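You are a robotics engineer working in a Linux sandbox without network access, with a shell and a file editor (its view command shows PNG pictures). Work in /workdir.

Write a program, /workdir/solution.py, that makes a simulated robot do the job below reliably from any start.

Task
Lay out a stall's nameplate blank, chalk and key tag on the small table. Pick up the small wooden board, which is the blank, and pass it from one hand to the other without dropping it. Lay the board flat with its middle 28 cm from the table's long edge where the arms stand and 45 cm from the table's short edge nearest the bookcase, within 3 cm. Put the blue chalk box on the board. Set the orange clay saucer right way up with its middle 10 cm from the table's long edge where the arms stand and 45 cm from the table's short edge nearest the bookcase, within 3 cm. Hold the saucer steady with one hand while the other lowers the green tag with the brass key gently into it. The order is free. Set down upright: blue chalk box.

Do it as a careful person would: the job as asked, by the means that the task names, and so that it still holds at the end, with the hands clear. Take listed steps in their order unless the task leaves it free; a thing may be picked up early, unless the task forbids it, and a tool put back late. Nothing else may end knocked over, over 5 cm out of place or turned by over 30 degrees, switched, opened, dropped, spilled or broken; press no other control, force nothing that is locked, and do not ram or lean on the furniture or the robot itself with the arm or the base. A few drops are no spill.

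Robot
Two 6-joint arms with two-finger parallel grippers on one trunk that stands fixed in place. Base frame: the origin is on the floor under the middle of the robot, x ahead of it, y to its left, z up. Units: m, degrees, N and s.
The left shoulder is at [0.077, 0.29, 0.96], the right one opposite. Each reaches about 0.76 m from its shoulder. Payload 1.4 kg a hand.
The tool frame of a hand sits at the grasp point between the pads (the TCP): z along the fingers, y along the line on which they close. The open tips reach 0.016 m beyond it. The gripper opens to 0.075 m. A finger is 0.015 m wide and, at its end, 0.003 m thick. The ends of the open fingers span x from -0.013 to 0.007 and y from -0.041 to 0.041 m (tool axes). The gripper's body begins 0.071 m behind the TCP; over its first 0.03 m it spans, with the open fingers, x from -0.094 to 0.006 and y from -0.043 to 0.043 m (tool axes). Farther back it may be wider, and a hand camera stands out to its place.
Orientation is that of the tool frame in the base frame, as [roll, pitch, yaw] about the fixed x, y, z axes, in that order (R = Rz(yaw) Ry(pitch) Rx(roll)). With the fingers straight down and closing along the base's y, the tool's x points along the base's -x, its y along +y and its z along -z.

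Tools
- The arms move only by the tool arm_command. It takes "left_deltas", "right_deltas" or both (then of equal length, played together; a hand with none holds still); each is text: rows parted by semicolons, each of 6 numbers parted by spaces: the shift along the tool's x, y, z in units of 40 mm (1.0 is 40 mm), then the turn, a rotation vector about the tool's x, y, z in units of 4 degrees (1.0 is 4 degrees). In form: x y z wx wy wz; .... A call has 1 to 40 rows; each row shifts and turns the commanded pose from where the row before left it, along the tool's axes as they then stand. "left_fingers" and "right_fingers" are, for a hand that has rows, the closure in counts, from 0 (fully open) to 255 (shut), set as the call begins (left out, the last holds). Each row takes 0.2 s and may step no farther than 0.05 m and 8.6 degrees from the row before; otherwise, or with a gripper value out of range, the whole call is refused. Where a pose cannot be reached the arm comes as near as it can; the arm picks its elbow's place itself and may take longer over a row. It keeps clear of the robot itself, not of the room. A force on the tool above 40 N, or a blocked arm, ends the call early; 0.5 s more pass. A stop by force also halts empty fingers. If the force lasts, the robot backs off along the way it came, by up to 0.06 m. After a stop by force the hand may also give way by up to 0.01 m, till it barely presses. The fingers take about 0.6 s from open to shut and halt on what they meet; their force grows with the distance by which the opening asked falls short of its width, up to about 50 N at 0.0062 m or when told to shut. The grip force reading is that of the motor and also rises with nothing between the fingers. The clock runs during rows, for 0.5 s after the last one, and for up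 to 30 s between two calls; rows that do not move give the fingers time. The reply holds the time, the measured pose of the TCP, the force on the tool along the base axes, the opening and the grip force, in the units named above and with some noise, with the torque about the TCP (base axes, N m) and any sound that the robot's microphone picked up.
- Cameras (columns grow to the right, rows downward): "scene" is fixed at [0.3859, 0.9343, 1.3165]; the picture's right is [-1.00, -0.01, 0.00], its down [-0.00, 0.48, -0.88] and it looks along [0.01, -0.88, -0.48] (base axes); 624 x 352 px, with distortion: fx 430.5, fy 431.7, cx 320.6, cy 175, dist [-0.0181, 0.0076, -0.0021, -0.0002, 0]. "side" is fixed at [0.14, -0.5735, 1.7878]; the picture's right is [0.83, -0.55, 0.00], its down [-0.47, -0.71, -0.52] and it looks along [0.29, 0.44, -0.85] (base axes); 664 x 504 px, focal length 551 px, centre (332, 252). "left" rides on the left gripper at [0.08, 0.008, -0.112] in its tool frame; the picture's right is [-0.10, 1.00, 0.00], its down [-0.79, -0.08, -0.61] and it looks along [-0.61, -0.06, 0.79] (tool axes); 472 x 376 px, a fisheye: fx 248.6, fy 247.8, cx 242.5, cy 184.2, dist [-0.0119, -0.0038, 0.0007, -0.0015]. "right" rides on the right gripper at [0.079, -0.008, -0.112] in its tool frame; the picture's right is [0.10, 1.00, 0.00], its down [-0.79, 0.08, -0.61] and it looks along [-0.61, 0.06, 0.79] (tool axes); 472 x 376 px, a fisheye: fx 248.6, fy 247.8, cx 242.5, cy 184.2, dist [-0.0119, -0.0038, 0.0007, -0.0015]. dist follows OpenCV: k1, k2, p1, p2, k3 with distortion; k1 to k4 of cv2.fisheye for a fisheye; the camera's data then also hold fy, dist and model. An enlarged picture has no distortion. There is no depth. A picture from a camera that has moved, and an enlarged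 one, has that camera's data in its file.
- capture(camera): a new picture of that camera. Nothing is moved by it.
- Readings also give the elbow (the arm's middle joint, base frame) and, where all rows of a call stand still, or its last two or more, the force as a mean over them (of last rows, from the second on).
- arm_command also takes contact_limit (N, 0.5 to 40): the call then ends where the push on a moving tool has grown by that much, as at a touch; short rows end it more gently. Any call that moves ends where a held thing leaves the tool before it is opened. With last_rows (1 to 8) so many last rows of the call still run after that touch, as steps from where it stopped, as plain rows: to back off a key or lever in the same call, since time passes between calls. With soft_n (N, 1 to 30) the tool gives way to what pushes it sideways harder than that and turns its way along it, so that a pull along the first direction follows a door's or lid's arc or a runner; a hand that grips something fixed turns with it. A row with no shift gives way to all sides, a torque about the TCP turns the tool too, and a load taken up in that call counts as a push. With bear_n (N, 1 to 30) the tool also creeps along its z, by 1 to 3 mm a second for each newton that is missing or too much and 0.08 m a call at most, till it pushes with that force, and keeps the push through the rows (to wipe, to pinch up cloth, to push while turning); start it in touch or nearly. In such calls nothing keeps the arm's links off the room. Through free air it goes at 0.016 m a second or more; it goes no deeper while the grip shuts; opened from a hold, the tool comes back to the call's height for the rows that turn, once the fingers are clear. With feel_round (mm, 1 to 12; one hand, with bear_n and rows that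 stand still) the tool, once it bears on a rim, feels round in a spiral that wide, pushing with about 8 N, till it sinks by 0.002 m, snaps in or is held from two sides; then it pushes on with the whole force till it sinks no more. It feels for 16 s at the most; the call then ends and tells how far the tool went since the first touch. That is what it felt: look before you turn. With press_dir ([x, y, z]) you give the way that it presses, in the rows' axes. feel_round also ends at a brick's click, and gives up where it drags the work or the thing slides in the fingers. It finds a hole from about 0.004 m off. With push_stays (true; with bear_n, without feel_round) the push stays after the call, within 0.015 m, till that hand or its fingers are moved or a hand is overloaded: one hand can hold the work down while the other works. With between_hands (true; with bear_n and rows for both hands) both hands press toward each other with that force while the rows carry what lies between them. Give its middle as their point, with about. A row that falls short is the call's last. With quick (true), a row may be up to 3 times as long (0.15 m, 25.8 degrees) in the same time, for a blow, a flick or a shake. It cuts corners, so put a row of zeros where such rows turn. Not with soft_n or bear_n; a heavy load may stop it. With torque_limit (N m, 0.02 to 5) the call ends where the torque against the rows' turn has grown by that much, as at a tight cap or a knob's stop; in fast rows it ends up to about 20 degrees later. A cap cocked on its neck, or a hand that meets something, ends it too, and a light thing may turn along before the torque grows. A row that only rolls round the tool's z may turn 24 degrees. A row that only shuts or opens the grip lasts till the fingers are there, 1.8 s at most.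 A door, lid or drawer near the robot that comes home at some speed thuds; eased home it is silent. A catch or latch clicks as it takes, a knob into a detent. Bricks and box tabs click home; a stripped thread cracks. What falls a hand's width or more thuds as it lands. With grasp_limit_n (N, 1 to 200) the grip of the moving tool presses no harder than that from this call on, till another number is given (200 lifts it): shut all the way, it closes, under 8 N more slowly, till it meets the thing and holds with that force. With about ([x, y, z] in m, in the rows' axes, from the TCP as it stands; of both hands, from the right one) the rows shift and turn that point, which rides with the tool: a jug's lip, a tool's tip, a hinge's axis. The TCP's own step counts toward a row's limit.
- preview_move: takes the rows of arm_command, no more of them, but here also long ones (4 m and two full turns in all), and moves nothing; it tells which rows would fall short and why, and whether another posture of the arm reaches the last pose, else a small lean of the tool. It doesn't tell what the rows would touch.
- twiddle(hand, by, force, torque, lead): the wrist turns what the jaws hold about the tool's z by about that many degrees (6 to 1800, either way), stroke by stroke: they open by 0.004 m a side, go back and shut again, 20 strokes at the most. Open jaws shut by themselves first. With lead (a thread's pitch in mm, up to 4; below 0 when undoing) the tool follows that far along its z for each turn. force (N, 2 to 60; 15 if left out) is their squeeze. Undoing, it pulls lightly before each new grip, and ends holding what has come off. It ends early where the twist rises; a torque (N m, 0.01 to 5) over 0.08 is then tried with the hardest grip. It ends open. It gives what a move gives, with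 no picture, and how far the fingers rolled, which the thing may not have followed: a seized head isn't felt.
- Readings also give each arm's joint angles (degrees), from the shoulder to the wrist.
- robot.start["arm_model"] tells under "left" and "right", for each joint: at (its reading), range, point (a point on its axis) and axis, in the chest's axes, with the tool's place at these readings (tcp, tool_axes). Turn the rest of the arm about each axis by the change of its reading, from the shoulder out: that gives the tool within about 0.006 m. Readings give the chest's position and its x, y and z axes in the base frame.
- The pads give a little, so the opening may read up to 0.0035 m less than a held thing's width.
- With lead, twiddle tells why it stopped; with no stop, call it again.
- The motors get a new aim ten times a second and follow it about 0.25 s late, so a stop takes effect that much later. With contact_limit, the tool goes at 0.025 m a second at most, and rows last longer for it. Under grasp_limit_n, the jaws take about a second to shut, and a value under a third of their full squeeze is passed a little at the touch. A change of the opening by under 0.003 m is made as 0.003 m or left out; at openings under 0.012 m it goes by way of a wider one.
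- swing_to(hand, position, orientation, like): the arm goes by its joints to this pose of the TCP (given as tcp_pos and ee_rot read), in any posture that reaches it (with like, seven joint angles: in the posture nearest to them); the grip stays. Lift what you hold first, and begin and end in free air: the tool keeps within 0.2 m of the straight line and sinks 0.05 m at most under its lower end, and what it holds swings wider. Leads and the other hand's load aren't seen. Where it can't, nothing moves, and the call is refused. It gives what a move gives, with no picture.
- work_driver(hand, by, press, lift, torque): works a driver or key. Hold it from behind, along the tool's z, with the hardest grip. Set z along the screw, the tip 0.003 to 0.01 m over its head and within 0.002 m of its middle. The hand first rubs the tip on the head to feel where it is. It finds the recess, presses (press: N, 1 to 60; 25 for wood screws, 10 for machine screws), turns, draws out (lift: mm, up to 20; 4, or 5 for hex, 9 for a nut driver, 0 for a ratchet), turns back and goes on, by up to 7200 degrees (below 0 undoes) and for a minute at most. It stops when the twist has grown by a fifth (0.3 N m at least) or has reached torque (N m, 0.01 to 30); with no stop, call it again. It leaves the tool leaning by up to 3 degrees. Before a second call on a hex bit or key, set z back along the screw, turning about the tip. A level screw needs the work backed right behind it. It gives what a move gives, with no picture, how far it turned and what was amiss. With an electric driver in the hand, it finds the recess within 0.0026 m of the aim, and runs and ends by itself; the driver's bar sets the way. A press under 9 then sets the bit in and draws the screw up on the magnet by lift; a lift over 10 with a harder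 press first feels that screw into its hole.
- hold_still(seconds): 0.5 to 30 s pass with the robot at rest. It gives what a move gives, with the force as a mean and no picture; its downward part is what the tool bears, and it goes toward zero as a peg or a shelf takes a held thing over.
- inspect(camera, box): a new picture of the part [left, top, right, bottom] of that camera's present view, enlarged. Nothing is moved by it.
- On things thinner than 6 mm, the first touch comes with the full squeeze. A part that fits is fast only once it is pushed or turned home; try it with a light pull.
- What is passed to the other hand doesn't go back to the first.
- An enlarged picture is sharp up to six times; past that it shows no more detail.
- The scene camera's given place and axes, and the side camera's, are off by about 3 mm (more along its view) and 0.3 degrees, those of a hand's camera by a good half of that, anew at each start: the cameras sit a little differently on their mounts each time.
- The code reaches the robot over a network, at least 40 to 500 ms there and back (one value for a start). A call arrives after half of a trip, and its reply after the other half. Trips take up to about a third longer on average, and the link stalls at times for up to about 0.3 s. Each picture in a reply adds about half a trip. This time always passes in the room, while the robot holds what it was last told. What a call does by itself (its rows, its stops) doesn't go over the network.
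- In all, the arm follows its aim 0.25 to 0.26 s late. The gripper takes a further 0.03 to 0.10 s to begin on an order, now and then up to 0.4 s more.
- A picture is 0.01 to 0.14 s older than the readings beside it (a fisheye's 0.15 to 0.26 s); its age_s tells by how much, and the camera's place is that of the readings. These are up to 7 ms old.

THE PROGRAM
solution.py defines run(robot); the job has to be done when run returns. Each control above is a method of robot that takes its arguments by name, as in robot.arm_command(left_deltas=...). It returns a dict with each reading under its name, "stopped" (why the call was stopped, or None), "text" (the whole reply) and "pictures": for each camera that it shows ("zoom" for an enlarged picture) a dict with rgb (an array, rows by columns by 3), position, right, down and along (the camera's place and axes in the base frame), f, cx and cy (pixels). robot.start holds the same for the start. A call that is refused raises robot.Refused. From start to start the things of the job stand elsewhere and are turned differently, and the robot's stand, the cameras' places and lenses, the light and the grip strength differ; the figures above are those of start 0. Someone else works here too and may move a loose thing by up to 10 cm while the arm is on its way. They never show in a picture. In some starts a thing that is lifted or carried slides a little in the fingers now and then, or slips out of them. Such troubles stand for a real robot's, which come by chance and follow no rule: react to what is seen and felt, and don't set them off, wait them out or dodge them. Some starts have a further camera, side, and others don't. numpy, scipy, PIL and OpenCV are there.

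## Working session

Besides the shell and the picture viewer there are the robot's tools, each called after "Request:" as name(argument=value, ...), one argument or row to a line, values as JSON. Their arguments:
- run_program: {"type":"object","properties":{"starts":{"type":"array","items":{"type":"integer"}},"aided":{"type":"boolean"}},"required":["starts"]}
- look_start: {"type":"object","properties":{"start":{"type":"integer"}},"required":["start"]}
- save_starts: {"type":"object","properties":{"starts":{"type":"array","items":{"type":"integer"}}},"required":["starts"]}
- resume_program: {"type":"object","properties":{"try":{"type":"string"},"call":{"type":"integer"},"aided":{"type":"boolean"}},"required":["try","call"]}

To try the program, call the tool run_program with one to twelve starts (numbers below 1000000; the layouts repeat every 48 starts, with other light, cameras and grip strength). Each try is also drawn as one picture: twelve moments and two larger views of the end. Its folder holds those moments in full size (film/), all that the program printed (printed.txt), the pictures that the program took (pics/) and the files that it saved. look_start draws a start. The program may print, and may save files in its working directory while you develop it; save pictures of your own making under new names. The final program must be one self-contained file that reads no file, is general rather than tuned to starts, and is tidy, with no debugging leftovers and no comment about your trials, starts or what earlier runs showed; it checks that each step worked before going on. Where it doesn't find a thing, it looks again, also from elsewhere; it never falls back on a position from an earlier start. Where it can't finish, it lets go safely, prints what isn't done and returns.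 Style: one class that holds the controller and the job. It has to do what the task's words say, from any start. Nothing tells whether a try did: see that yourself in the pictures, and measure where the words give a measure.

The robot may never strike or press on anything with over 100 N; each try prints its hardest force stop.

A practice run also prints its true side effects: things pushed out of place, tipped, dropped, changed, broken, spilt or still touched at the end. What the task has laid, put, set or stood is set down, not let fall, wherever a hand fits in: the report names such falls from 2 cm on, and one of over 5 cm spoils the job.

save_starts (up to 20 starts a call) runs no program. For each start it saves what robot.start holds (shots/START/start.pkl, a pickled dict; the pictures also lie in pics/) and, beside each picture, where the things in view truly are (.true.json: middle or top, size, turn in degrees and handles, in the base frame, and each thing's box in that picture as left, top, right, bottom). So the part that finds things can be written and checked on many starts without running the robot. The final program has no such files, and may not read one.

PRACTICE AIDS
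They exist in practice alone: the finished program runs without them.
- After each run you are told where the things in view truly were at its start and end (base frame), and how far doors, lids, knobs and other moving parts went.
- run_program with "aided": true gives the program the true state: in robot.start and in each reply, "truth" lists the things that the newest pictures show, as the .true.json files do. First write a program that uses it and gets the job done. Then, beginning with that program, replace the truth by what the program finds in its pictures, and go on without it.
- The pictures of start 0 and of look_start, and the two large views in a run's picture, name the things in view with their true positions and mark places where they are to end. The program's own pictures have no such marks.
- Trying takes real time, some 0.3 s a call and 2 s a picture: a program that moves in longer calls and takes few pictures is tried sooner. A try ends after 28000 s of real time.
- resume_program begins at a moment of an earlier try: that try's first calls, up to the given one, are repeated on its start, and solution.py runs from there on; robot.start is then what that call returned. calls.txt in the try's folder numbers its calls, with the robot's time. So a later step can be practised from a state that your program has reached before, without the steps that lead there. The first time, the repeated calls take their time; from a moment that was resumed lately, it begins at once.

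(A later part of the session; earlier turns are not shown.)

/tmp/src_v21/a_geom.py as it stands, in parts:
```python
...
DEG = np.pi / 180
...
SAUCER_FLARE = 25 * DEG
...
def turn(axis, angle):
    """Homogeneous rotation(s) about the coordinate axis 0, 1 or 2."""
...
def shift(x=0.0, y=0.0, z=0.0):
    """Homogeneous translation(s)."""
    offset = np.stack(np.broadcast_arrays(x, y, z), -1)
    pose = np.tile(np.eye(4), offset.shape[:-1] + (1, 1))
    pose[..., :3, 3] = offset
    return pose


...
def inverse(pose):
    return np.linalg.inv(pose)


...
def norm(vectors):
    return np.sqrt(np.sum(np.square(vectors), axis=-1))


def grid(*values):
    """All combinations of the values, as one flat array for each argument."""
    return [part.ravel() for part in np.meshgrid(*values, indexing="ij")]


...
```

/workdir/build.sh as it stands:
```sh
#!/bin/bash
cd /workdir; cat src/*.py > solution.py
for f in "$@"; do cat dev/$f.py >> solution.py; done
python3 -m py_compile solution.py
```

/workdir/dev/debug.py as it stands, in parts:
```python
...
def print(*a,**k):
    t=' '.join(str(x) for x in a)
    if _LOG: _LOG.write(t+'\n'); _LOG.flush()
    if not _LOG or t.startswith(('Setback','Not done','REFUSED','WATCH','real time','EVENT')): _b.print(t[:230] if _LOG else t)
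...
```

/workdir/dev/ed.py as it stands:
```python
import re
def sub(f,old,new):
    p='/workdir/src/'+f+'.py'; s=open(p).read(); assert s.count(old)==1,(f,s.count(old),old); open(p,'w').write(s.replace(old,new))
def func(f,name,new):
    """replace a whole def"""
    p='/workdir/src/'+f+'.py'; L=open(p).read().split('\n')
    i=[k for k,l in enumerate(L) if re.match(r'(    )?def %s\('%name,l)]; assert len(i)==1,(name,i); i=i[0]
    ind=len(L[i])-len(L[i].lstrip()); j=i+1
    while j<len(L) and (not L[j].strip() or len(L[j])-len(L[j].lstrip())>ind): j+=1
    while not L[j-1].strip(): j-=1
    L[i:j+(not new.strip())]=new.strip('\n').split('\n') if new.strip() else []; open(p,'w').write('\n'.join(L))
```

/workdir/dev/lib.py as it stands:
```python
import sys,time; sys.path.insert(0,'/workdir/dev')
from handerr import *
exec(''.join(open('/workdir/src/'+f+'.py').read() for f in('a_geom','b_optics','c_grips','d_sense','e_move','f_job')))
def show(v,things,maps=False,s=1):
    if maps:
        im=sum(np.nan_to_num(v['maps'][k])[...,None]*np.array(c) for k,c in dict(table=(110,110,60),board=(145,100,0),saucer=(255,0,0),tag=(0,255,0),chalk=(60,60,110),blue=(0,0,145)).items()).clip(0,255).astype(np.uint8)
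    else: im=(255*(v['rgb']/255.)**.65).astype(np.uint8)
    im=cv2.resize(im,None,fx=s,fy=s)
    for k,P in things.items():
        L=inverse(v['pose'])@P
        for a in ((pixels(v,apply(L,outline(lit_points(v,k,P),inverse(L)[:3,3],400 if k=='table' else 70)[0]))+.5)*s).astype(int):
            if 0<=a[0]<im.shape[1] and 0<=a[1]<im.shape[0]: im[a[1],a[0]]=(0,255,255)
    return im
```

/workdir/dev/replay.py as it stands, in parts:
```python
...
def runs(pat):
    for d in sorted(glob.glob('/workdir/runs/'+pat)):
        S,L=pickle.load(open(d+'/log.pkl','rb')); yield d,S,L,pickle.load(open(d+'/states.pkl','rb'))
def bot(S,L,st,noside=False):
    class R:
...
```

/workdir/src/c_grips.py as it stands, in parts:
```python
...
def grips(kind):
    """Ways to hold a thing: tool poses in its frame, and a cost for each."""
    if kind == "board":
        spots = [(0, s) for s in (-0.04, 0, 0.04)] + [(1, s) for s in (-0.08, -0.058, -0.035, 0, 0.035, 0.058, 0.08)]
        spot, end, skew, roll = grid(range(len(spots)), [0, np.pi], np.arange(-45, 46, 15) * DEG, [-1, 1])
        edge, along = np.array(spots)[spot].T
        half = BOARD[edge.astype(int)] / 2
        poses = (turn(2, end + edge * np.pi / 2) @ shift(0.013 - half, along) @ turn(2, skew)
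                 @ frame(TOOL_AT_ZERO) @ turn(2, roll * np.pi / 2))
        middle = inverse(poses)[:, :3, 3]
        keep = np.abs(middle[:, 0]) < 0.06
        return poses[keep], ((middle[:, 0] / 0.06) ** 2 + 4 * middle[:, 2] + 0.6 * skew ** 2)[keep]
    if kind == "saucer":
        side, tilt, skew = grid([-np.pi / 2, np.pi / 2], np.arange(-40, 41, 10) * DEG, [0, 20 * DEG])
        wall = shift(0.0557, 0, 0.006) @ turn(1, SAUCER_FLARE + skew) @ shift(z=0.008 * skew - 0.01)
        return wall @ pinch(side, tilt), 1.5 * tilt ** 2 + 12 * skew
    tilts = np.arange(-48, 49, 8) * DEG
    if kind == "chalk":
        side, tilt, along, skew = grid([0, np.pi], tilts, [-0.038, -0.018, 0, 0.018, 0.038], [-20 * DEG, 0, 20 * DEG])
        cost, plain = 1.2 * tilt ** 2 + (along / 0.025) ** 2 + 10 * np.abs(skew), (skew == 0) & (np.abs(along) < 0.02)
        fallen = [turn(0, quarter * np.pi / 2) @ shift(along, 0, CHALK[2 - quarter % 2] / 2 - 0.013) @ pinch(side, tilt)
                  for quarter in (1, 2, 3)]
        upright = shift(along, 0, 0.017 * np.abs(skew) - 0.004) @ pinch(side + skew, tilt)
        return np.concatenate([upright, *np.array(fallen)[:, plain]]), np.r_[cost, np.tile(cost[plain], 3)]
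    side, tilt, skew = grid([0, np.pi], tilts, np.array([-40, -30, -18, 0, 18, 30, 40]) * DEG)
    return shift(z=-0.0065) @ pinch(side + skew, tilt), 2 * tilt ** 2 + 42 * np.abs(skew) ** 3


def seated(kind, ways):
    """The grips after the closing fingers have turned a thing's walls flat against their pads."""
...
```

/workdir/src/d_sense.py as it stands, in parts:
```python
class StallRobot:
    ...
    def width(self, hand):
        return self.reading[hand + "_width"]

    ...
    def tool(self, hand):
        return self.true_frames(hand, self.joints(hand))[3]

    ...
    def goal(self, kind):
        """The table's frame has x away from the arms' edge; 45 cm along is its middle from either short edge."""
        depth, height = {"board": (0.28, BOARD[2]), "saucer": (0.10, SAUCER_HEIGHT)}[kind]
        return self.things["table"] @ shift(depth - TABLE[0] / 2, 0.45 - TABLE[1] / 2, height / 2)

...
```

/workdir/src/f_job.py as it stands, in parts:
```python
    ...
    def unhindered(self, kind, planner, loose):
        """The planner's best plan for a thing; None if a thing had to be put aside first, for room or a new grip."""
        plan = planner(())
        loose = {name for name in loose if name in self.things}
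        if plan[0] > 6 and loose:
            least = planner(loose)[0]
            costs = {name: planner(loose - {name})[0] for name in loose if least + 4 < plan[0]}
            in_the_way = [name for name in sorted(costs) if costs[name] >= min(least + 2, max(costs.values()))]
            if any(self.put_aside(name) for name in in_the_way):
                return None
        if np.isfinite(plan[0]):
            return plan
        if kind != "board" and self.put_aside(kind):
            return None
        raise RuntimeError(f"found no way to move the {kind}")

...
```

View /workdir/runs/021_start2020/film.png

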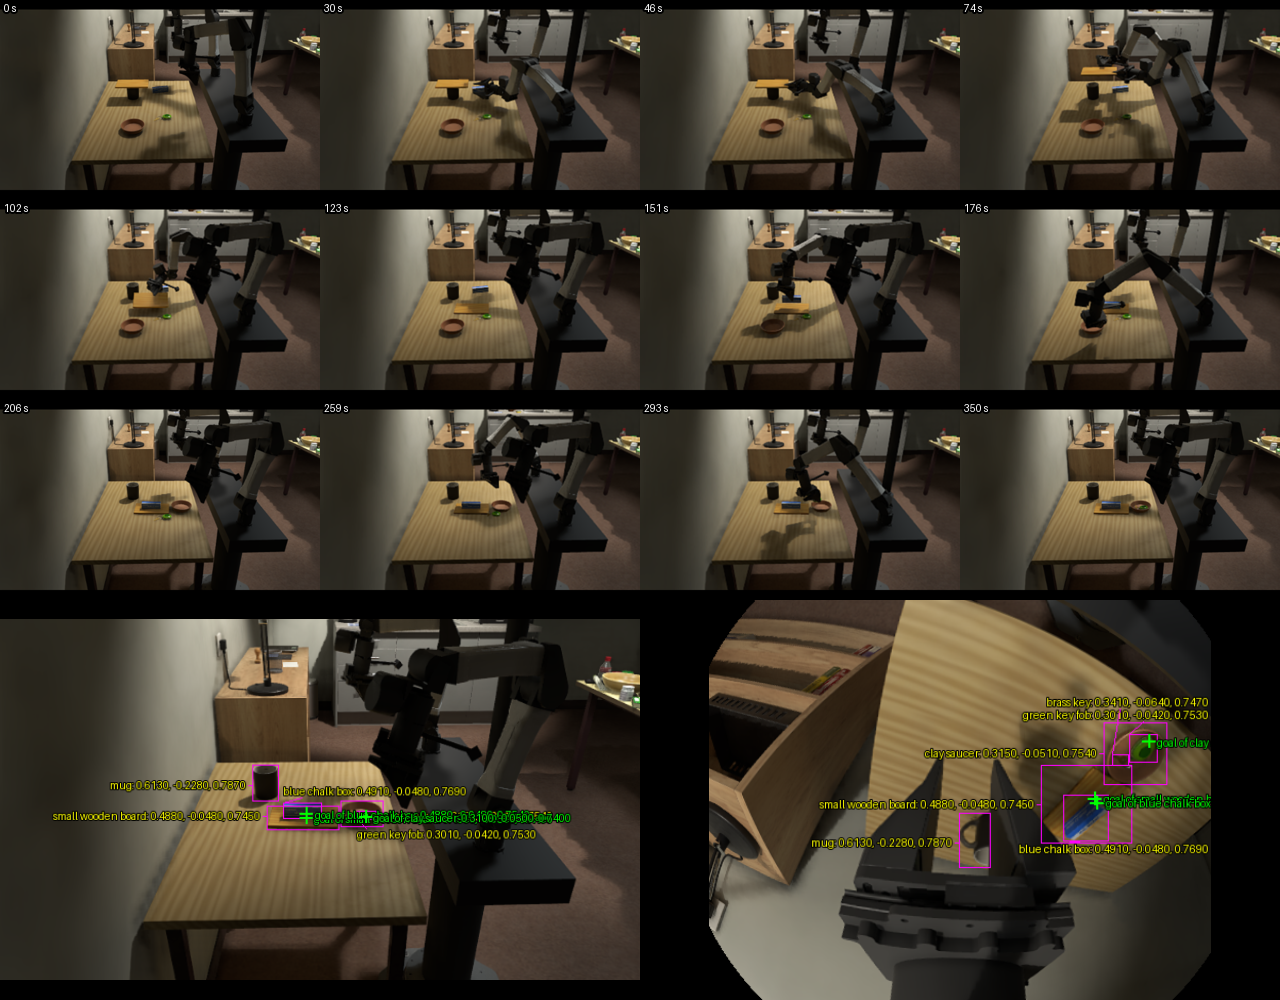

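```bash
cd /workdir/dev; export OMP_NUM_THREADS=1 OPENBLAS_NUM_THREADS=1; cat replay.py; cat > t4.py <<'E'
from replay import *
np.set_printoptions(precision=1,suppress=True,linewidth=200)
for d,S,L,ST in runs(sys.argv[1]):
    if '2020' in d: print([(i+1,round(L[i][2]['time']),L[i][2]['left_width'],L[i][2]['left_finger_force']) for i in range(123,134) if 'left_width' in L[i][2]])
    sv=[i for i,s in enumerate(ST) if s[0]=='survey']
    seg=ST[sv[-2]:]
    ls=[i for i,s in enumerate(seg) if s[0]=='look' and s[2][-1]=='saucer']
    if len(ls)<4: continue
    h=seg[ls[0]][2][0]
    b0=bot(S,L,seg[ls[0]]); b1=bot(S,L,seg[ls[2]+1]); b2=bot(S,L,ST[sv[-1]])
    import re
    fin=np.array(re.findall(r'survey[^\n]*saucer \[([^\]]*)\]',open(d+'/log.txt').read())[-1].split(),float)/1000
    g=b0.goal('saucer')[:2,3]; p0=b0.things['saucer'][:2,3]; p1=b1.things['saucer'][:2,3]; p2=b2.things['saucer'][:2,3]
    t=b1.tool(h); tb=bot(S,L,seg[ls[2]]).tool(h); r=t[:2,3]-p1; r/=norm(r); R=np.array([r,[-r[1],r[0]]])
    print(d[-9:],h,'placed',(p0-g)*1e3,'helper sees',(p1-g)*1e3,'other sees',(p2-g)*1e3,'final',(fin[:2]-g)*1e3,'shift rad/tan',R@(fin[:2]-p0)*1e3,'dir %.0f'%(np.arctan2(r[1],r[0])/DEG),'w %.1f'%(b1.width(h)*1e3),'toolmove',R@(t-tb)[:2,3]*1e3)
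E
python3 t4.py '021*'; python3 t4.py '013*' 2>&1 | tail -12
```

```text
"""rebuild views of recorded surveys"""
from lib import *
import glob
def runs(pat):
    for d in sorted(glob.glob('/workdir/runs/'+pat)):
        S,L=pickle.load(open(d+'/log.pkl','rb')); yield d,S,L,pickle.load(open(d+'/states.pkl','rb'))
def bot(S,L,st,noside=False):
    class R:
        start=S; n=st[1]
        def capture(s,camera):
            i=next(i for i in range(st[1]-1,len(L)) if L[i][0]=='capture' and L[i][1]['camera']==camera and (i>=st[1] or st[0]=='look' and L[i+1][0]!='capture')); return L[i][2]
        def inspect(s,camera,box):
            for i in range(st[1],min(st[1]+8,len(L))):
                if L[i][0]=='inspect' and L[i][1]['camera']==camera: return L[i][2]
            return {'pictures':{'zoom':s.capture(camera)['pictures'][camera]}}
    b=StallRobot(R()); b.__dict__.update(pickle.loads(st[3])); b.reading=st[4]
    if noside: b.fixed=['scene']
    return b
[(124, 228, 0.0458, 18.0), (125, 231, 0.0458, 18.4), (127, 235, 0.0458, 18.0), (128, 238, 0.0457, 18.1), (130, 241, 0.0457, 17.5), (132, 244, 0.0217, 0.2), (133, 246, 0.0, 46.3), (134, 247, 0.02, 0.1)]
start2020 right placed [ 0.9 -2.6] helper sees [-1.8 -5.4] other sees [ 5.5 -1.1] final [5.8 0.4] shift rad/tan [-2.7  5.1] dir -86 w 8.2 toolmove [-4.1 -1.2]
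start2025 right placed [-0.7  0.4] helper sees [0.5 1. ] other sees [1.3 0.2] final [1.7 2.8] shift rad/tan [-1.8  2.8] dir -77 w 6.1 toolmove [-2.1  2. ]
start2031 right placed [-2.   1.4] helper sees [5.7 6.2] other sees [ 7.4 -0.7] final [9.5 0.9] shift rad/tan [-1.8 11.4] dir -101 w 8.3 toolmove [-2.3 -4.4]
start2035 right placed [3.9 1.5] helper sees [ 0.9 -0.1] other sees [1.9 1. ] final [5.2 1.3] shift rad/tan [0.5 1.3] dir -79 w 6.3 toolmove [-0.8  0. ]
start2042 right placed [2.5 1.5] helper sees [ 0.5 -1.3] other sees [ 9.2 -9.5] final [ 9.1 -6. ] shift rad/tan [-1.3 10. ] dir -146 w 8.2 toolmove [-4.3 -3.2]
start2043 right placed [ 2.2 -3.9] helper sees [-1.1 -7.1] other sees [ 4.  -4.2] final [ 6.2 -2.7] shift rad/tan [-0.4  4.1] dir -78 w 6.6 toolmove [-0.9 -1.5]
start2045 right placed [ 2.2 -2.5] helper sees [ 0.5 -5.3] other sees [ 4.4 -7.6] final [ 6.  -4.6] shift rad/tan [0.1 4.4] dir -118 w 8.3 toolmove [-3.7 -5.6]
start2052 right placed [ 3.5 -0.6] helper sees [ 1.2 -3.3] other sees [10.7 -4.9] final [14.4 -6.1] shift rad/tan [-2.6 11.9] dir -129 w 8.0 toolmove [-5.3  0.1]
start2053 right placed [3.4 1.9] helper sees [ 2.6 -1.2] other sees [ 7.  -0.6] final [9.2 2. ] shift rad/tan [-0.1  5.8] dir -90 w 5.1 toolmove [-4.2  3.9]
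start2057 right placed [ 6.9 -3.3] helper sees [ 4.1 -3.4] other sees [17.4 -5.8] final [19.1 -7.4] shift rad/tan [-4.2 12.2] dir -128 w 7.8 toolmove [-5.6  1. ]
start2059 right placed [ 4.2 -1.6] helper sees [ 2.4 -0.2] other sees [12.7 -7.5] final [15.2 -7.8] shift rad/tan [-5.3 11.4] dir -144 w 8.3 toolmove [-6.7 -0.6]
start2061 right placed [ 0.6 -1. ] helper sees [-1.  -0.2] other sees [ 1.6 -0.3] final [6.1 1.1] shift rad/tan [-2.3  5.4] dir -92 w 7.2 toolmove [-4.6  3.7]
_start579 right placed [-11.    6.6] helper sees [-13.5   4.9] other sees [-6.8  5. ] final [-5.4  6.8] shift rad/tan [-1.2  5.5] dir -100 w 7.3 toolmove [-3.1  2. ]
_start580 right placed [ 1.9 -0.6] helper sees [-2.  -1.6] other sees [ 5.2 -0.7] final [8.9 0.1] shift rad/tan [-2.1  6.7] dir -102 w 6.0 toolmove [-3.8  0.4]
_start584 right placed [1.4 2.8] helper sees [-2.7  0.1] other sees [-0.6  1.2] final [3.1 1.8] shift rad/tan [1.3 1.5] dir -79 w 6.5 toolmove [ 1.2 -0.3]
_start595 right placed [ 3.9 -1.4] helper sees [-0.4 -4.2] other sees [ 2.8 -2.7] final [ 7.9 -2.3] shift rad/tan [0.8 4.1] dir -91 w 5.9 toolmove [-3.2  2.6]
_start603 right placed [ 1.  -7.8] helper sees [-3.6 -9.9] other sees [  5.7 -11.3] final [ 10.5 -12.4] shift rad/tan [-2.3 10.3] dir -128 w 8.0 toolmove [-6.1  1.8]
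_start612 right placed [ 2.2 -1.1] helper sees [-0.8 -2.9] other sees [ 1.3 -2. ] final [ 3.8 -1.1] shift rad/tan [-1.4  0.5] dir -162 w 6.8 toolmove [-2.1 -1.6]
_start617 right placed [ 1.5 -1.8] helper sees [-0.1 -2.5] other sees [ 4.3 -2.2] final [ 9.6 -2.5] shift rad/tan [-1.6  8. ] dir -106 w 6.6 toolmove [-4.   2.6]
_start619 right placed [ 1.9 -2.4] helper sees [ 0.1 -1.1] other sees [ 7.8 -7.7] final [11.4 -7.2] shift rad/tan [-5.3  9.3] dir -146 w 8.4 toolmove [-4.  -0.4]
_start621 right placed [-0.1 -0.3] helper sees [-2.7  0.8] other sees [ 2.7 -0.3] final [4.5 0.2] shift rad/tan [-0.7  4.5] dir -92 w 7.1 toolmove [-2.7  2.4]
_start622 right placed [ 5.1 -2.3] helper sees [ 2.  -2.8] other sees [ 0.7 -0.1] final [ 4.3 -0. ] shift rad/tan [-0.4 -2.4] dir -151 w 6.5 toolmove [-1.8 -1.6]
_start623 right placed [ 0.6 -1.9] helper sees [-2.2 -3.6] other sees [ 1.8 -0.9] final [5.7 0.7] shift rad/tan [-2.5  5.2] dir -89 w 6.4 toolmove [-3.1  2.9]
```

```bash
cd /workdir/dev; export OMP_NUM_THREADS=1 OPENBLAS_NUM_THREADS=1; cat > t5.py <<'E'
from replay import *
import re
np.set_printoptions(precision=1,suppress=True,linewidth=200)
side, tilt, skew = grid([-np.pi / 2, np.pi / 2], np.arange(-40, 41, 10) * DEG, [0, 20 * DEG]); W=grips('saucer')[0]; out=[]
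for d,S,L,ST in runs(sys.argv[1]):
    ls=[i for i,s in enumerate(ST) if s[0]=='look' and s[2][-1]=='saucer']
    for i in ls:
        if i-2 in ls and i-1 in ls and i-3 not in ls and len({ST[j][2][0] for j in(i-2,i-1,i)})==1 and i+2<len(ST):
            h=ST[i][2][0]; b=bot(S,L,ST[i]); t=b.tool(h); p0=b.things['saucer']
            k=np.argmin(norm(W[:,2,:3]-t[2,:3])); model=inverse(seated('saucer',W[k]))[:3,3]
            if ST[i+1][2]==[h,'saucer']:
                b2=bot(S,L,ST[i+2]); 
                if h not in b2.held: continue
                out.append(('pick',side[k]/DEG,tilt[k]/DEG,skew[k]/DEG,(b2.held[h][1][:3,3]-model)*1e3,b2.width(h)*1e3))
            else:
                j=[j for j in range(i,len(ST)) if ST[j][0]=='survey'][0]; b2=bot(S,L,ST[j]); b1=bot(S,L,ST[i+1])
                if b1.width(h)>.013: continue
                out.append(('hold',side[k]/DEG,tilt[k]/DEG,skew[k]/DEG,((inverse(b1.tool(h))@b2.things['saucer'])[:3,3]-model)*1e3,b1.width(h)*1e3))
            o=out[-1]; out[-1]=o[:4]+(W[k][:3,:3]@o[4],o[5])
for o in sorted(out,key=lambda o:o[:4]): print(o[0],'side %.0f tilt %.0f skew %.0f'%o[1:4],o[4],'w %.1f'%o[5])
E
python3 t5.py '0[12][13]_*'
```

```text
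hold side -90 tilt -40 skew 0 [-1.4  6.5 -2.2] w 4.8
hold side -90 tilt -30 skew 0 [0.4 3.3 0.5] w 6.2
hold side -90 tilt -30 skew 0 [ 0.5  6.4 -0.5] w 6.8
hold side -90 tilt -10 skew 0 [-0.4 -4.1  1.7] w 7.1
hold side -90 tilt 0 skew 0 [ 2.6 -2.4 -0.7] w 7.1
hold side -90 tilt 0 skew 0 [-0.5 -0.2  1. ] w 6.8
hold side -90 tilt 10 skew 0 [ 1.5 -1.4 -0.4] w 6.5
hold side -90 tilt 20 skew 0 [ 0.5 -7.6 -0.7] w 6.6
hold side 90 tilt 0 skew 0 [ 2.9 -0.3  0.7] w 7.4
hold side 90 tilt 0 skew 0 [ 1.3  3.1 -1.1] w 5.7
hold side 90 tilt 0 skew 0 [-0.8  3.2 -1.6] w 6.5
hold side 90 tilt 0 skew 0 [ 1.9  1.2 -0.2] w 5.9
hold side 90 tilt 0 skew 0 [ 1.6  2.2 -1.6] w 6.6
hold side 90 tilt 0 skew 0 [2.2 3.9 1.1] w 7.1
hold side 90 tilt 0 skew 0 [-1.9 -1.  -1. ] w 6.4
hold side 90 tilt 0 skew 0 [ 4.2 -0.5 -0.2] w 6.1
hold side 90 tilt 0 skew 0 [-0.7  1.7  2. ] w 6.3
hold side 90 tilt 0 skew 0 [0.  6.  0.8] w 6.6
hold side 90 tilt 0 skew 0 [ 1.2  1.6 -1.6] w 5.1
hold side 90 tilt 0 skew 0 [ 1.1  1.1 -0.4] w 7.2
hold side 90 tilt 10 skew 0 [0.7 4.7 1.2] w 7.8
hold side 90 tilt 10 skew 0 [ 1.4  3.9 -0.2] w 6.6
hold side 90 tilt 10 skew 0 [ 3.5  1.8 -3.3] w 5.9
hold side 90 tilt 10 skew 0 [ 1.8  0.3 -2.1] w 6.9
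hold side 90 tilt 10 skew 0 [0.8 7.8 1.7] w 7.1
hold side 90 tilt 10 skew 0 [ 2.2  8.8 -0.6] w 7.4
hold side 90 tilt 20 skew 0 [1.2 3.8 0.1] w 7.4
hold side 90 tilt 20 skew 0 [ 1.2  4.2 -2.5] w 7.3
hold side 90 tilt 20 skew 0 [ 0.3  6.4 -3.9] w 6.0
hold side 90 tilt 30 skew 0 [ 5.9  1.4 -4.1] w 7.8
hold side 90 tilt 30 skew 0 [-4.7 11.3 -5.3] w 8.7
hold side 90 tilt 30 skew 0 [-0.6  6.2 -2.6] w 8.0
hold side 90 tilt 30 skew 0 [ 2.2 11.3 -1.5] w 8.4
hold side 90 tilt 30 skew 0 [-1.   8.3 -2.2] w 8.2
hold side 90 tilt 30 skew 0 [10.8  5.3 -4.2] w 8.3
hold side 90 tilt 30 skew 0 [ 0.6 13.1 -3.1] w 8.2
hold side 90 tilt 30 skew 0 [ 2.7  7.8 -3.4] w 8.3
hold side 90 tilt 30 skew 0 [ 0.1  7.8 -3.6] w 8.0
hold side 90 tilt 30 skew 0 [-1.5  9.8 -3.2] w 7.8
hold side 90 tilt 30 skew 0 [ 1.  11.5 -3. ] w 8.3
hold side 90 tilt 40 skew 0 [-2.9 13.7 -5.6] w 7.9
pick side -90 tilt -30 skew 0 [-0.2  5.6  0.9] w 5.9
pick side -90 tilt -10 skew 0 [ 0.6 -3.8  2.2] w 6.5
pick side -90 tilt 0 skew 0 [ 0.7 -1.5 -1.4] w 6.5
pick side -90 tilt 0 skew 0 [ 0.1 -3.  -0.3] w 7.0
pick side -90 tilt 0 skew 0 [ 0.3 -1.4 -0.2] w 6.9
pick side -90 tilt 0 skew 0 [-0.7 -4.   2.2] w 6.7
pick side -90 tilt 0 skew 0 [ 0.1 -3.8  0.1] w 6.6
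pick side -90 tilt 0 skew 0 [ 0.2 -2.8  0.1] w 7.1
pick side -90 tilt 0 skew 0 [ 0.5 -2.6 -0.4] w 5.7
pick side -90 tilt 0 skew 0 [ 0.5 -2.4 -0.4] w 6.0
pick side -90 tilt 0 skew 0 [ 0.8 -3.3  0.5] w 7.0
pick side -90 tilt 0 skew 0 [ 0.4 -1.8  0.1] w 6.6
pick side -90 tilt 0 skew 0 [ 0.1 -3.   1.4] w 5.4
pick side -90 tilt 0 skew 0 [ 0.1 -2.8  2.7] w 6.6
pick side -90 tilt 0 skew 0 [-1.  -3.9  1.2] w 6.2
pick side -90 tilt 0 skew 0 [ 0.6 -2.8  1.1] w 7.1
pick side -90 tilt 0 skew 0 [-0.1 -1.7 -0.2] w 6.1
pick side -90 tilt 0 skew 0 [-0.7 -3.3  1.5] w 5.8
pick side -90 tilt 0 skew 0 [0.8 0.1 0.9] w 7.0
pick side -90 tilt 0 skew 0 [ 0.1 -3.8  2.1] w 6.7
pick side -90 tilt 0 skew 0 [ 0.7 -4.1 -0.7] w 7.4
pick side -90 tilt 0 skew 0 [ 0.8 -1.3  0.2] w 6.5
pick side -90 tilt 0 skew 0 [ 0.6 -4.   1.4] w 6.6
pick side -90 tilt 0 skew 0 [-0.3 -3.8  3. ] w 6.9
pick side -90 tilt 0 skew 0 [ 0.2 -3.2  0.5] w 6.9
pick side -90 tilt 0 skew 0 [ 0.1 -0.6 -1.2] w 6.8
pick side -90 tilt 0 skew 0 [ 0.2 -2.9  0.9] w 6.8
pick side -90 tilt 0 skew 0 [ 0.7  1.7 -0.2] w 6.7
pick side -90 tilt 0 skew 0 [ 0.1 -1.7 -1.8] w 6.1
pick side -90 tilt 0 skew 0 [ 0.5 -4.1 -0.4] w 6.7
pick side -90 tilt 20 skew 0 [-1.  -4.6 -2.7] w 7.2
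pick side 90 tilt -30 skew 0 [-0.1 -1.4  1.9] w 5.9
pick side 90 tilt 0 skew 0 [ 1.8  3.2 -0.3] w 6.8
pick side 90 tilt 0 skew 0 [0.3 1.4 1.2] w 7.3
pick side 90 tilt 0 skew 0 [ 1.1  1.5 -2.5] w 5.2
pick side 90 tilt 0 skew 0 [-0.1 -0.3 -0.1] w 5.9
pick side 90 tilt 0 skew 0 [0.  2.9 1. ] w 7.2
```

```bash
cd /workdir/dev; export OMP_NUM_THREADS=1 OPENBLAS_NUM_THREADS=1; python3 - <<'E'
from ed import *
sub('c_grips','''        wall = shift(0.0557, 0, 0.006) @ turn(1, SAUCER_FLARE + skew) @ shift(z=0.008 * skew - 0.01)
''','''        aside = -np.sin(side) * (0.0026 + 0.012 * tilt)  # Leaning fingers meet the rim beside their tips.
        wall = shift(0.0557, aside, 0.006) @ turn(1, SAUCER_FLARE + skew) @ shift(z=0.008 * skew - 0.01)
''')
sub('f_job','''            return None
        raise RuntimeError(f"found no way to move the {kind}")
''','''            return None
        if len(self.handle_ways) < 8:
            raise RuntimeError(f"found no way to move the {kind}")
        self.handle_ways = self.handle_ways[:-2]
        return self.unhindered(kind, planner, loose)
''')
sub('f_job','''        """The planner's best plan for a thing; None if a thing had to be put aside first, for room or a new grip."""
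''','''        """The planner's best plan for a thing; None if a thing had to be put aside first, for room or a new grip.

        Where nothing else helps, the least likely places of the mug's handle are taken to be free.
        """
''')
E
cd ..; ./build.sh debug; cd dev; (timeout 575 python3 mock.py "[2,26,4,38,36]" q > /tmp/m0.txt 2>&1 &); timeout 570 python3 mock.py "[9,15,41,19,27,43]" q > /tmp/m1.txt 2>&1; sleep 25; cat /tmp/m0.txt /tmp/m1.txt | cut -c1-200; python3 -c "
print([2064+l for l in (0,1,2,3,4,5,8,20,32,38,40,43)])"
```

```text
2 rss 174 calls 143 263s cpu 20 3.81l 2.30l 1.23r 0.25l 0.00l 0.68l 0.36l 
26 rss 174 calls 136 247s cpu 15 4.83l 3.40l 1.17r 0.09l 0.00l 4.78l 2.31l 
4 rss 174 calls 135 244s cpu 16 3.02l 2.40l 1.22r 0.09r 0.27l 6.98l 1.24l 
38 rss 174 calls 133 247s cpu 10 4.52l 2.92l 0.94r 0.21l 0.00l 0.81l 0.47l 
36 rss 174 calls 131 243s cpu 10 5.01l 3.42l 2.40r 0.34l 0.00l 2.42l 0.56l 
9 rss 174 calls 143 261s cpu 13 4.21r 2.02r 0.89l 0.00l 0.01l 3.57l 1.58l 
15 rss 182 calls 142 253s cpu 13 4.08l 2.33l 0.95r 0.21l 0.00l 3.24l 1.33l 
41 rss 182 calls 137 252s cpu 10 1.37l 0.99l 0.14r 0.38r 0.68l 8.51l 0.39l 
19 rss 182 calls 133 256s cpu 8 5.03l 2.86l 1.40r 7.41r 7.26l 0.01l 0.92l 0.29l 
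27 rss 182 calls 136 244s cpu 11 4.26l 2.69l 1.62r 0.71r 0.00l 5.36l 1.36l 
43 rss 182 calls 134 259s cpu 7 3.26l 1.94l 0.27r 8.34r 8.34r 0.00l 2.17l 1.82l 
[2064, 2065, 2066, 2067, 2068, 2069, 2072, 2084, 2096, 2102, 2104, 2107]
```

Request:
run_program(
  starts=[2064,2065,2066,2067,2068,2069,2072,2084,2096,2102,2104,2107],
)

```text
start 2064: the program ran to its end; ended at 235 s after 156 calls; force stops 0; side effects: none; picture: runs/022_start2064/film.png
truly, at the start (base frame, m): small wooden board middle [0.462, -0.21, 0.84], turned -180.0 degrees; side table top top [0.57, -0.05, 0.74], turned 90.0 degrees; blue chalk box middle [0.307, -0.163, 0.758], turned 104.0 degrees; clay saucer middle [0.511, 0.23, 0.754], turned 79.0 degrees; green key fob middle [0.308, 0.136, 0.748], turned -175.0 degrees; key ring middle [0.346, 0.139, 0.743], turned to 1.9 degrees (shut -100.0, open 100.0); brass key middle [0.36, 0.154, 0.742], turned to 1.1 degrees (shut -125.0, open 45.0); mug middle [0.462, -0.228, 0.787], turned -90.0 degrees
truly, at the end (base frame, m): small wooden board middle [0.541, -0.051, 0.745], turned 89.0 degrees; side table top top [0.57, -0.05, 0.74], turned 90.0 degrees; blue chalk box middle [0.541, -0.051, 0.769], turned 104.0 degrees; clay saucer middle [0.359, -0.053, 0.754], turned 47.0 degrees; green key fob middle [0.341, -0.057, 0.753], turned -145.0 degrees; mug middle [0.462, -0.228, 0.787], turned -90.0 degrees; brass key middle [0.386, -0.05, 0.747], turned to -125.0 degrees (shut -125.0, open 45.0); key ring middle [0.372, -0.035, 0.748], turned to 2.0 degrees (shut -100.0, open 100.0)
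truly, parts that move: key ring turns from -100 (shut) to 100 (open) degrees: 1.9 at the start, -100 to 2 on the way, 2 at the end; brass key turns from -125 (shut) to 45 (open) degrees: 1.1 at the start, -125 to 1.8 on the way, -125 at the end
real time 484 cpu 28

start 2065: the program ran to its end; ended at 269 s after 171 calls; force stops 0; side effects: none; picture: runs/022_start2065/film.png
truly, at the start (base frame, m): small wooden board middle [0.586, -0.21, 0.84], turned -180.0 degrees; side table top top [0.57, -0.05, 0.74], turned 90.0 degrees; blue chalk box middle [0.397, -0.332, 0.758], turned -92.0 degrees; clay saucer middle [0.69, 0.144, 0.754], turned -79.0 degrees; green key fob middle [0.468, 0.131, 0.748], turned 162.0 degrees; key ring middle [0.504, 0.119, 0.743], turned to 1.9 degrees (shut -100.0, open 100.0); brass key middle [0.523, 0.127, 0.742], turned to 1.1 degrees (shut -125.0, open 45.0)
truly, at the end (base frame, m): small wooden board middle [0.537, -0.049, 0.745], turned 91.0 degrees; side table top top [0.57, -0.05, 0.74], turned 90.0 degrees; blue chalk box middle [0.537, -0.049, 0.769], turned 75.0 degrees; clay saucer middle [0.357, -0.05, 0.754], turned 177.0 degrees; green key fob middle [0.362, -0.034, 0.753], turned 124.0 degrees; brass key middle [0.368, -0.079, 0.747], turned to -125.0 degrees (shut -125.0, open 45.0); mug middle [0.586, -0.228, 0.787], turned -90.0 degrees; key ring middle [0.383, -0.065, 0.748], turned to 2.0 degrees (shut -100.0, open 100.0)
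truly, parts that move: key ring turns from -100 (shut) to 100 (open) degrees: 1.9 at the start, -100 to 2.5 on the way, 2 at the end; brass key turns from -125 (shut) to 45 (open) degrees: 1.1 at the start, -125 to 1.2 on the way, -125 at the end
EVENT stance roll -0 [ 393 -336  758] yaw 88 tilt 0 
real time 566 cpu 28

start 2066: the program ran to its end; ended at 268 s after 158 calls; force stops 0; side effects: none; picture: runs/022_start2066/film.png
truly, at the start (base frame, m): small wooden board middle [0.574, -0.11, 0.84], turned -180.0 degrees; side table top top [0.57, 0.05, 0.74], turned 90.0 degrees; blue chalk box middle [0.349, 0.019, 0.758], turned -142.0 degrees; clay saucer middle [0.705, 0.28, 0.754], turned 79.0 degrees; green key fob middle [0.415, 0.313, 0.748], turned -98.0 degrees; key ring middle [0.42, 0.351, 0.743], turned to 1.9 degrees (shut -100.0, open 100.0); brass key middle [0.408, 0.368, 0.742], turned to 1.1 degrees (shut -125.0, open 45.0)
truly, at the end (base frame, m): small wooden board middle [0.544, 0.049, 0.745], turned 91.0 degrees; side table top top [0.57, 0.05, 0.74], turned 90.0 degrees; blue chalk box middle [0.545, 0.05, 0.769], turned 108.0 degrees; clay saucer middle [0.362, 0.049, 0.754], turned -40.0 degrees; green key fob middle [0.377, 0.055, 0.753], turned 77.0 degrees
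truly, parts that move: key ring turns from -100 (shut) to 100 (open) degrees: 1.9 at the start, -100 to 2 on the way, 2 at the end; brass key turns from -125 (shut) to 45 (open) degrees: 1.1 at the start, -124.5 to 1.4 on the way, -124.5 at the end
real time 548 cpu 32

start 2067: the program ran to its end; ended at 236 s after 172 calls; force stops 0; side effects: none; picture: runs/022_start2067/film.png
truly, at the start (base frame, m): small wooden board middle [0.509, -0.21, 0.84], turned -180.0 degrees; side table top top [0.52, -0.05, 0.74], turned 90.0 degrees; blue chalk box middle [0.334, -0.313, 0.758], turned 10.0 degrees; clay saucer middle [0.543, 0.151, 0.754], turned 16.0 degrees; green key fob middle [0.413, 0.153, 0.748], turned 127.0 degrees; key ring middle [0.436, 0.122, 0.743], turned to 1.9 degrees (shut -100.0, open 100.0); brass key middle [0.456, 0.118, 0.742], turned to 1.1 degrees (shut -125.0, open 45.0); mug middle [0.509, -0.228, 0.787], turned -90.0 degrees
truly, at the end (base frame, m): small wooden board middle [0.494, -0.052, 0.745], turned 90.0 degrees; side table top top [0.52, -0.05, 0.74], turned 90.0 degrees; blue chalk box middle [0.494, -0.05, 0.769], turned -75.0 degrees; clay saucer middle [0.311, -0.056, 0.754], turned -75.0 degrees; green key fob middle [0.33, -0.056, 0.763], turned 109.0 degrees; mug middle [0.509, -0.228, 0.787], turned -90.0 degrees; brass key middle [0.318, -0.088, 0.753], turned to -109.0 degrees (shut -125.0, open 45.0); key ring middle [0.337, -0.082, 0.758], turned to -98.5 degrees (shut -100.0, open 100.0)
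truly, parts that move: key ring turns from -100 (shut) to 100 (open) degrees: 1.9 at the start, -100 to 1.9 on the way, -98.5 at the end; brass key turns from -125 (shut) to 45 (open) degrees: 1.1 at the start, -114.7 to 1.5 on the way, -109 at the end
Setback: the saucer is not where it was
real time 513 cpu 25

start 2068: the program ran to its end; ended at 237 s after 161 calls; force stops 0; side effects: none; picture: runs/022_start2068/film.png
truly, at the start (base frame, m): small wooden board middle [0.613, -0.21, 0.84], turned -180.0 degrees; side table top top [0.52, -0.05, 0.74], turned 90.0 degrees; blue chalk box middle [0.434, -0.301, 0.758], turned -167.0 degrees; clay saucer middle [0.584, 0.16, 0.754], turned 96.0 degrees; green key fob middle [0.405, 0.052, 0.748], turned -179.0 degrees; key ring middle [0.443, 0.053, 0.743], turned to 1.9 degrees (shut -100.0, open 100.0); brass key middle [0.458, 0.068, 0.742], turned to 1.1 degrees (shut -125.0, open 45.0)
truly, at the end (base frame, m): small wooden board middle [0.486, -0.052, 0.745], turned 177.0 degrees; side table top top [0.52, -0.05, 0.74], turned 90.0 degrees; blue chalk box middle [0.488, -0.053, 0.769], turned 177.0 degrees; clay saucer middle [0.309, -0.055, 0.754], turned 63.0 degrees; green key fob middle [0.318, -0.039, 0.753], turned 86.0 degrees; brass key middle [0.295, -0.08, 0.747], turned to -119.6 degrees (shut -125.0, open 45.0); key ring middle [0.316, -0.077, 0.748], turned to 2.0 degrees (shut -100.0, open 100.0); mug middle [0.613, -0.228, 0.787], turned -90.0 degrees
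truly, parts that move: key ring turns from -100 (shut) to 100 (open) degrees: 1.9 at the start, -100 to 2.8 on the way, 2 at the end; brass key turns from -125 (shut) to 45 (open) degrees: 1.1 at the start, -119.6 to 1.1 on the way, -119.6 at the end
real time 495 cpu 39

start 2069: the program ran to its end; ended at 258 s after 170 calls; force stops 0; side effects: none; picture: runs/022_start2069/film.png
truly, at the start (base frame, m): small wooden board middle [0.619, -0.16, 0.84], turned -180.0 degrees; side table top top [0.62, 0.0, 0.74], turned 90.0 degrees; blue chalk box middle [0.396, -0.266, 0.758], turned 166.0 degrees; clay saucer middle [0.613, 0.163, 0.754], turned 93.0 degrees; green key fob middle [0.495, 0.155, 0.748], turned -155.0 degrees; key ring middle [0.529, 0.171, 0.743], turned to 1.9 degrees (shut -100.0, open 100.0); brass key middle [0.537, 0.19, 0.742], turned to 1.1 degrees (shut -125.0, open 45.0)
truly, at the end (base frame, m): small wooden board middle [0.589, 0.0, 0.745], turned 0.0 degrees; side table top top [0.62, 0.0, 0.74], turned 90.0 degrees; blue chalk box middle [0.586, 0.003, 0.769], turned -165.0 degrees; clay saucer middle [0.409, -0.003, 0.754], turned 70.0 degrees; green key fob middle [0.415, 0.01, 0.753], turned 111.0 degrees
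truly, parts that move: key ring turns from -100 (shut) to 100 (open) degrees: 1.9 at the start, -100 to 2 on the way, 2 at the end; brass key turns from -125 (shut) to 45 (open) degrees: 1.1 at the start, -125 to 1.6 on the way, -125 at the end
Setback: the saucer is not where it was
real time 530 cpu 25

start 2072: the program ran to its end; ended at 260 s after 177 calls; force stops 0; side effects: none; picture: runs/022_start2072/film.png
truly, at the start (base frame, m): small wooden board middle [0.542, -0.11, 0.84], turned -180.0 degrees; side table top top [0.52, 0.05, 0.74], turned 90.0 degrees; blue chalk box middle [0.314, 0.009, 0.758], turned 151.0 degrees; clay saucer middle [0.621, 0.233, 0.754], turned 80.0 degrees; green key fob middle [0.408, 0.243, 0.748], turned 143.0 degrees; key ring middle [0.438, 0.22, 0.743], turned to 1.9 degrees (shut -100.0, open 100.0); brass key middle [0.459, 0.222, 0.742], turned to 1.1 degrees (shut -125.0, open 45.0); mug middle [0.542, -0.128, 0.787], turned -90.0 degrees
truly, at the end (base frame, m): small wooden board middle [0.491, 0.048, 0.745], turned 105.0 degrees; side table top top [0.52, 0.05, 0.74], turned 90.0 degrees; blue chalk box middle [0.494, 0.053, 0.769], turned -105.0 degrees; clay saucer middle [0.306, 0.044, 0.754], turned -3.0 degrees; green key fob middle [0.32, 0.051, 0.753], turned 78.0 degrees; mug middle [0.542, -0.128, 0.787], turned -90.0 degrees
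truly, parts that move: key ring turns from -100 (shut) to 100 (open) degrees: 1.9 at the start, -100 to 2 on the way, 2 at the end; brass key turns from -125 (shut) to 45 (open) degrees: 1.1 at the start, -125 to 11.4 on the way, -125 at the end
Setback: the tag is not where it was
real time 518 cpu 32

start 2084: the program ran to its end; ended at 229 s after 158 calls; force stops 0; side effects: none; picture: runs/022_start2084/film.png
truly, at the start (base frame, m): small wooden board middle [0.552, -0.21, 0.84], turned -180.0 degrees; side table top top [0.57, -0.05, 0.74], turned 90.0 degrees; blue chalk box middle [0.336, -0.295, 0.758], turned 134.0 degrees; clay saucer middle [0.6, 0.141, 0.754], turned -14.0 degrees; green key fob middle [0.444, 0.197, 0.748], turned 60.0 degrees; brass key middle [0.429, 0.144, 0.742], turned to 1.1 degrees (shut -125.0, open 45.0); mug middle [0.552, -0.228, 0.787], turned -90.0 degrees
truly, at the end (base frame, m): small wooden board middle [0.539, -0.059, 0.745], turned 165.0 degrees; side table top top [0.57, -0.05, 0.74], turned 90.0 degrees; blue chalk box middle [0.538, -0.058, 0.769], turned -180.0 degrees; clay saucer middle [0.359, -0.056, 0.754], turned -57.0 degrees; green key fob middle [0.374, -0.058, 0.753], turned 42.0 degrees; mug middle [0.552, -0.228, 0.787], turned -90.0 degrees; key ring middle [0.346, -0.084, 0.748], turned to 2.0 degrees (shut -100.0, open 100.0); brass key middle [0.33, -0.071, 0.747], turned to -124.9 degrees (shut -125.0, open 45.0)
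truly, parts that move: brass key turns from -125 (shut) to 45 (open) degrees: 1.1 at the start, -125 to 2.2 on the way, -124.9 at the end; key ring turns from -100 (shut) to 100 (open) degrees: 1.9 at the start, -100 to 2 on the way, 2 at the end
real time 483 cpu 29

start 2096: the program ran to its end; ended at 271 s after 163 calls; force stops 0; side effects: none; picture: runs/022_start2096/film.png
truly, at the start (base frame, m): small wooden board middle [0.593, -0.16, 0.84], turned -180.0 degrees; side table top top [0.52, 0.0, 0.74], turned 90.0 degrees; blue chalk box middle [0.353, -0.122, 0.758], turned -94.0 degrees; clay saucer middle [0.701, 0.055, 0.754], turned -102.0 degrees; green key fob middle [0.503, 0.149, 0.748], turned -55.0 degrees; brass key middle [0.461, 0.186, 0.742], turned to 1.1 degrees (shut -125.0, open 45.0); key ring middle [0.481, 0.181, 0.743], turned to 1.9 degrees (shut -100.0, open 100.0); mug middle [0.593, -0.178, 0.787], turned -90.0 degrees
truly, at the end (base frame, m): small wooden board middle [0.489, -0.007, 0.745], turned 90.0 degrees; side table top top [0.52, 0.0, 0.74], turned 90.0 degrees; blue chalk box middle [0.489, -0.001, 0.769], turned -105.0 degrees; clay saucer middle [0.311, -0.007, 0.754], turned -179.0 degrees; green key fob middle [0.299, -0.021, 0.753], turned -84.0 degrees
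truly, parts that move: brass key turns from -125 (shut) to 45 (open) degrees: 1.1 at the start, -118 to 1.4 on the way, -118 at the end; key ring turns from -100 (shut) to 100 (open) degrees: 1.9 at the start, -100 to 2 on the way, 2 at the end
real time 514 cpu 32

start 2102: the program ran to its end; ended at 313 s after 181 calls; force stops 0; side effects: none; picture: runs/022_start2102/film.png
truly, at the start (base frame, m): small wooden board middle [0.478, -0.16, 0.84], turned -180.0 degrees; side table top top [0.52, 0.0, 0.74], turned 90.0 degrees; blue chalk box middle [0.284, -0.157, 0.758], turned 88.0 degrees; clay saucer middle [0.445, 0.197, 0.754], turned 174.0 degrees; green key fob middle [0.292, 0.135, 0.748], turned -167.0 degrees; key ring middle [0.329, 0.144, 0.743], turned to 1.9 degrees (shut -100.0, open 100.0); brass key middle [0.341, 0.161, 0.742], turned to 1.1 degrees (shut -125.0, open 45.0); mug middle [0.478, -0.178, 0.787], turned -90.0 degrees
truly, at the end (base frame, m): small wooden board middle [0.492, -0.005, 0.745], turned 180.0 degrees; side table top top [0.52, 0.0, 0.74], turned 90.0 degrees; blue chalk box middle [0.491, -0.005, 0.769], turned 14.0 degrees; clay saucer middle [0.31, -0.004, 0.754], turned 176.0 degrees; green key fob middle [0.325, -0.006, 0.753], turned 45.0 degrees; mug middle [0.478, -0.178, 0.787], turned -90.0 degrees; key ring middle [0.298, -0.033, 0.748], turned to 2.0 degrees (shut -100.0, open 100.0)
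truly, parts that move: key ring turns from -100 (shut) to 100 (open) degrees: 1.9 at the start, -100 to 2 on the way, 2 at the end; brass key turns from -125 (shut) to 45 (open) degrees: 1.1 at the start, -125 to 22.4 on the way, -125 at the end
Setback: the tag is not where it was
real time 622 cpu 38

start 2104: the program ran to its end; ended at 271 s after 170 calls; force stops 0; side effects: none; picture: runs/022_start2104/film.png
truly, at the start (base frame, m): small wooden board middle [0.62, -0.21, 0.84], turned -180.0 degrees; side table top top [0.57, -0.05, 0.74], turned 90.0 degrees; blue chalk box middle [0.381, -0.293, 0.758], turned 124.0 degrees; clay saucer middle [0.724, -0.002, 0.754], turned -88.0 degrees; green key fob middle [0.442, 0.185, 0.748], turned -89.0 degrees; key ring middle [0.441, 0.223, 0.743], turned to 1.9 degrees (shut -100.0, open 100.0); brass key middle [0.427, 0.238, 0.742], turned to 1.1 degrees (shut -125.0, open 45.0); mug middle [0.62, -0.228, 0.787], turned -90.0 degrees
truly, at the end (base frame, m): small wooden board middle [0.535, -0.052, 0.745], turned 76.0 degrees; side table top top [0.57, -0.05, 0.74], turned 90.0 degrees; blue chalk box middle [0.537, -0.05, 0.769], turned -104.0 degrees; clay saucer middle [0.363, -0.054, 0.754], turned -131.0 degrees; green key fob middle [0.377, -0.049, 0.753], turned 63.0 degrees; key ring middle [0.36, -0.083, 0.748], turned to 2.0 degrees (shut -100.0, open 100.0); brass key middle [0.341, -0.077, 0.747], turned to -125.0 degrees (shut -125.0, open 45.0); mug middle [0.62, -0.228, 0.787], turned -90.0 degrees
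truly, parts that move: key ring turns from -100 (shut) to 100 (open) degrees: 1.9 at the start, -100 to 2 on the way, 2 at the end; brass key turns from -125 (shut) to 45 (open) degrees: 1.1 at the start, -125 to 1.4 on the way, -125 at the end
Setback: the saucer is not where it was
real time 574 cpu 37

start 2107: the program ran to its end; ended at 354 s after 181 calls; force stops 0; side effects: none; picture: runs/022_start2107/film.png
truly, at the start (base frame, m): small wooden board middle [0.391, -0.16, 0.84], turned -180.0 degrees; side table top top [0.52, 0.0, 0.74], turned 90.0 degrees; blue chalk box middle [0.282, -0.208, 0.758], turned 171.0 degrees; clay saucer middle [0.457, 0.188, 0.754], turned -175.0 degrees; green key fob middle [0.305, 0.239, 0.748], turned -71.0 degrees; key ring middle [0.292, 0.275, 0.743], turned to 1.9 degrees (shut -100.0, open 100.0); brass key middle [0.274, 0.285, 0.742], turned to 1.1 degrees (shut -125.0, open 45.0); mug middle [0.391, -0.178, 0.787], turned -90.0 degrees
truly, at the end (base frame, m): small wooden board middle [0.491, -0.004, 0.745], turned 89.0 degrees; side table top top [0.52, 0.0, 0.74], turned 90.0 degrees; blue chalk box middle [0.492, -0.003, 0.769], turned 106.0 degrees; clay saucer middle [0.314, -0.01, 0.754], turned 163.0 degrees; green key fob middle [0.328, -0.013, 0.753], turned 32.0 degrees; mug middle [0.391, -0.178, 0.787], turned -90.0 degrees; key ring middle [0.296, -0.034, 0.748], turned to 2.0 degrees (shut -100.0, open 100.0); brass key middle [0.283, -0.018, 0.747], turned to -125.0 degrees (shut -125.0, open 45.0)
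truly, parts that move: key ring turns from -100 (shut) to 100 (open) degrees: 1.9 at the start, -100 to 2 on the way, 2 at the end; brass key turns from -125 (shut) to 45 (open) degrees: 1.1 at the start, -125 to 1.2 on the way, -125 at the end
Setback: the chalk is not where it was
EVENT stance roll 0 [ 296 -283  758] yaw -14 tilt 0 
real time 662 cpu 35
```

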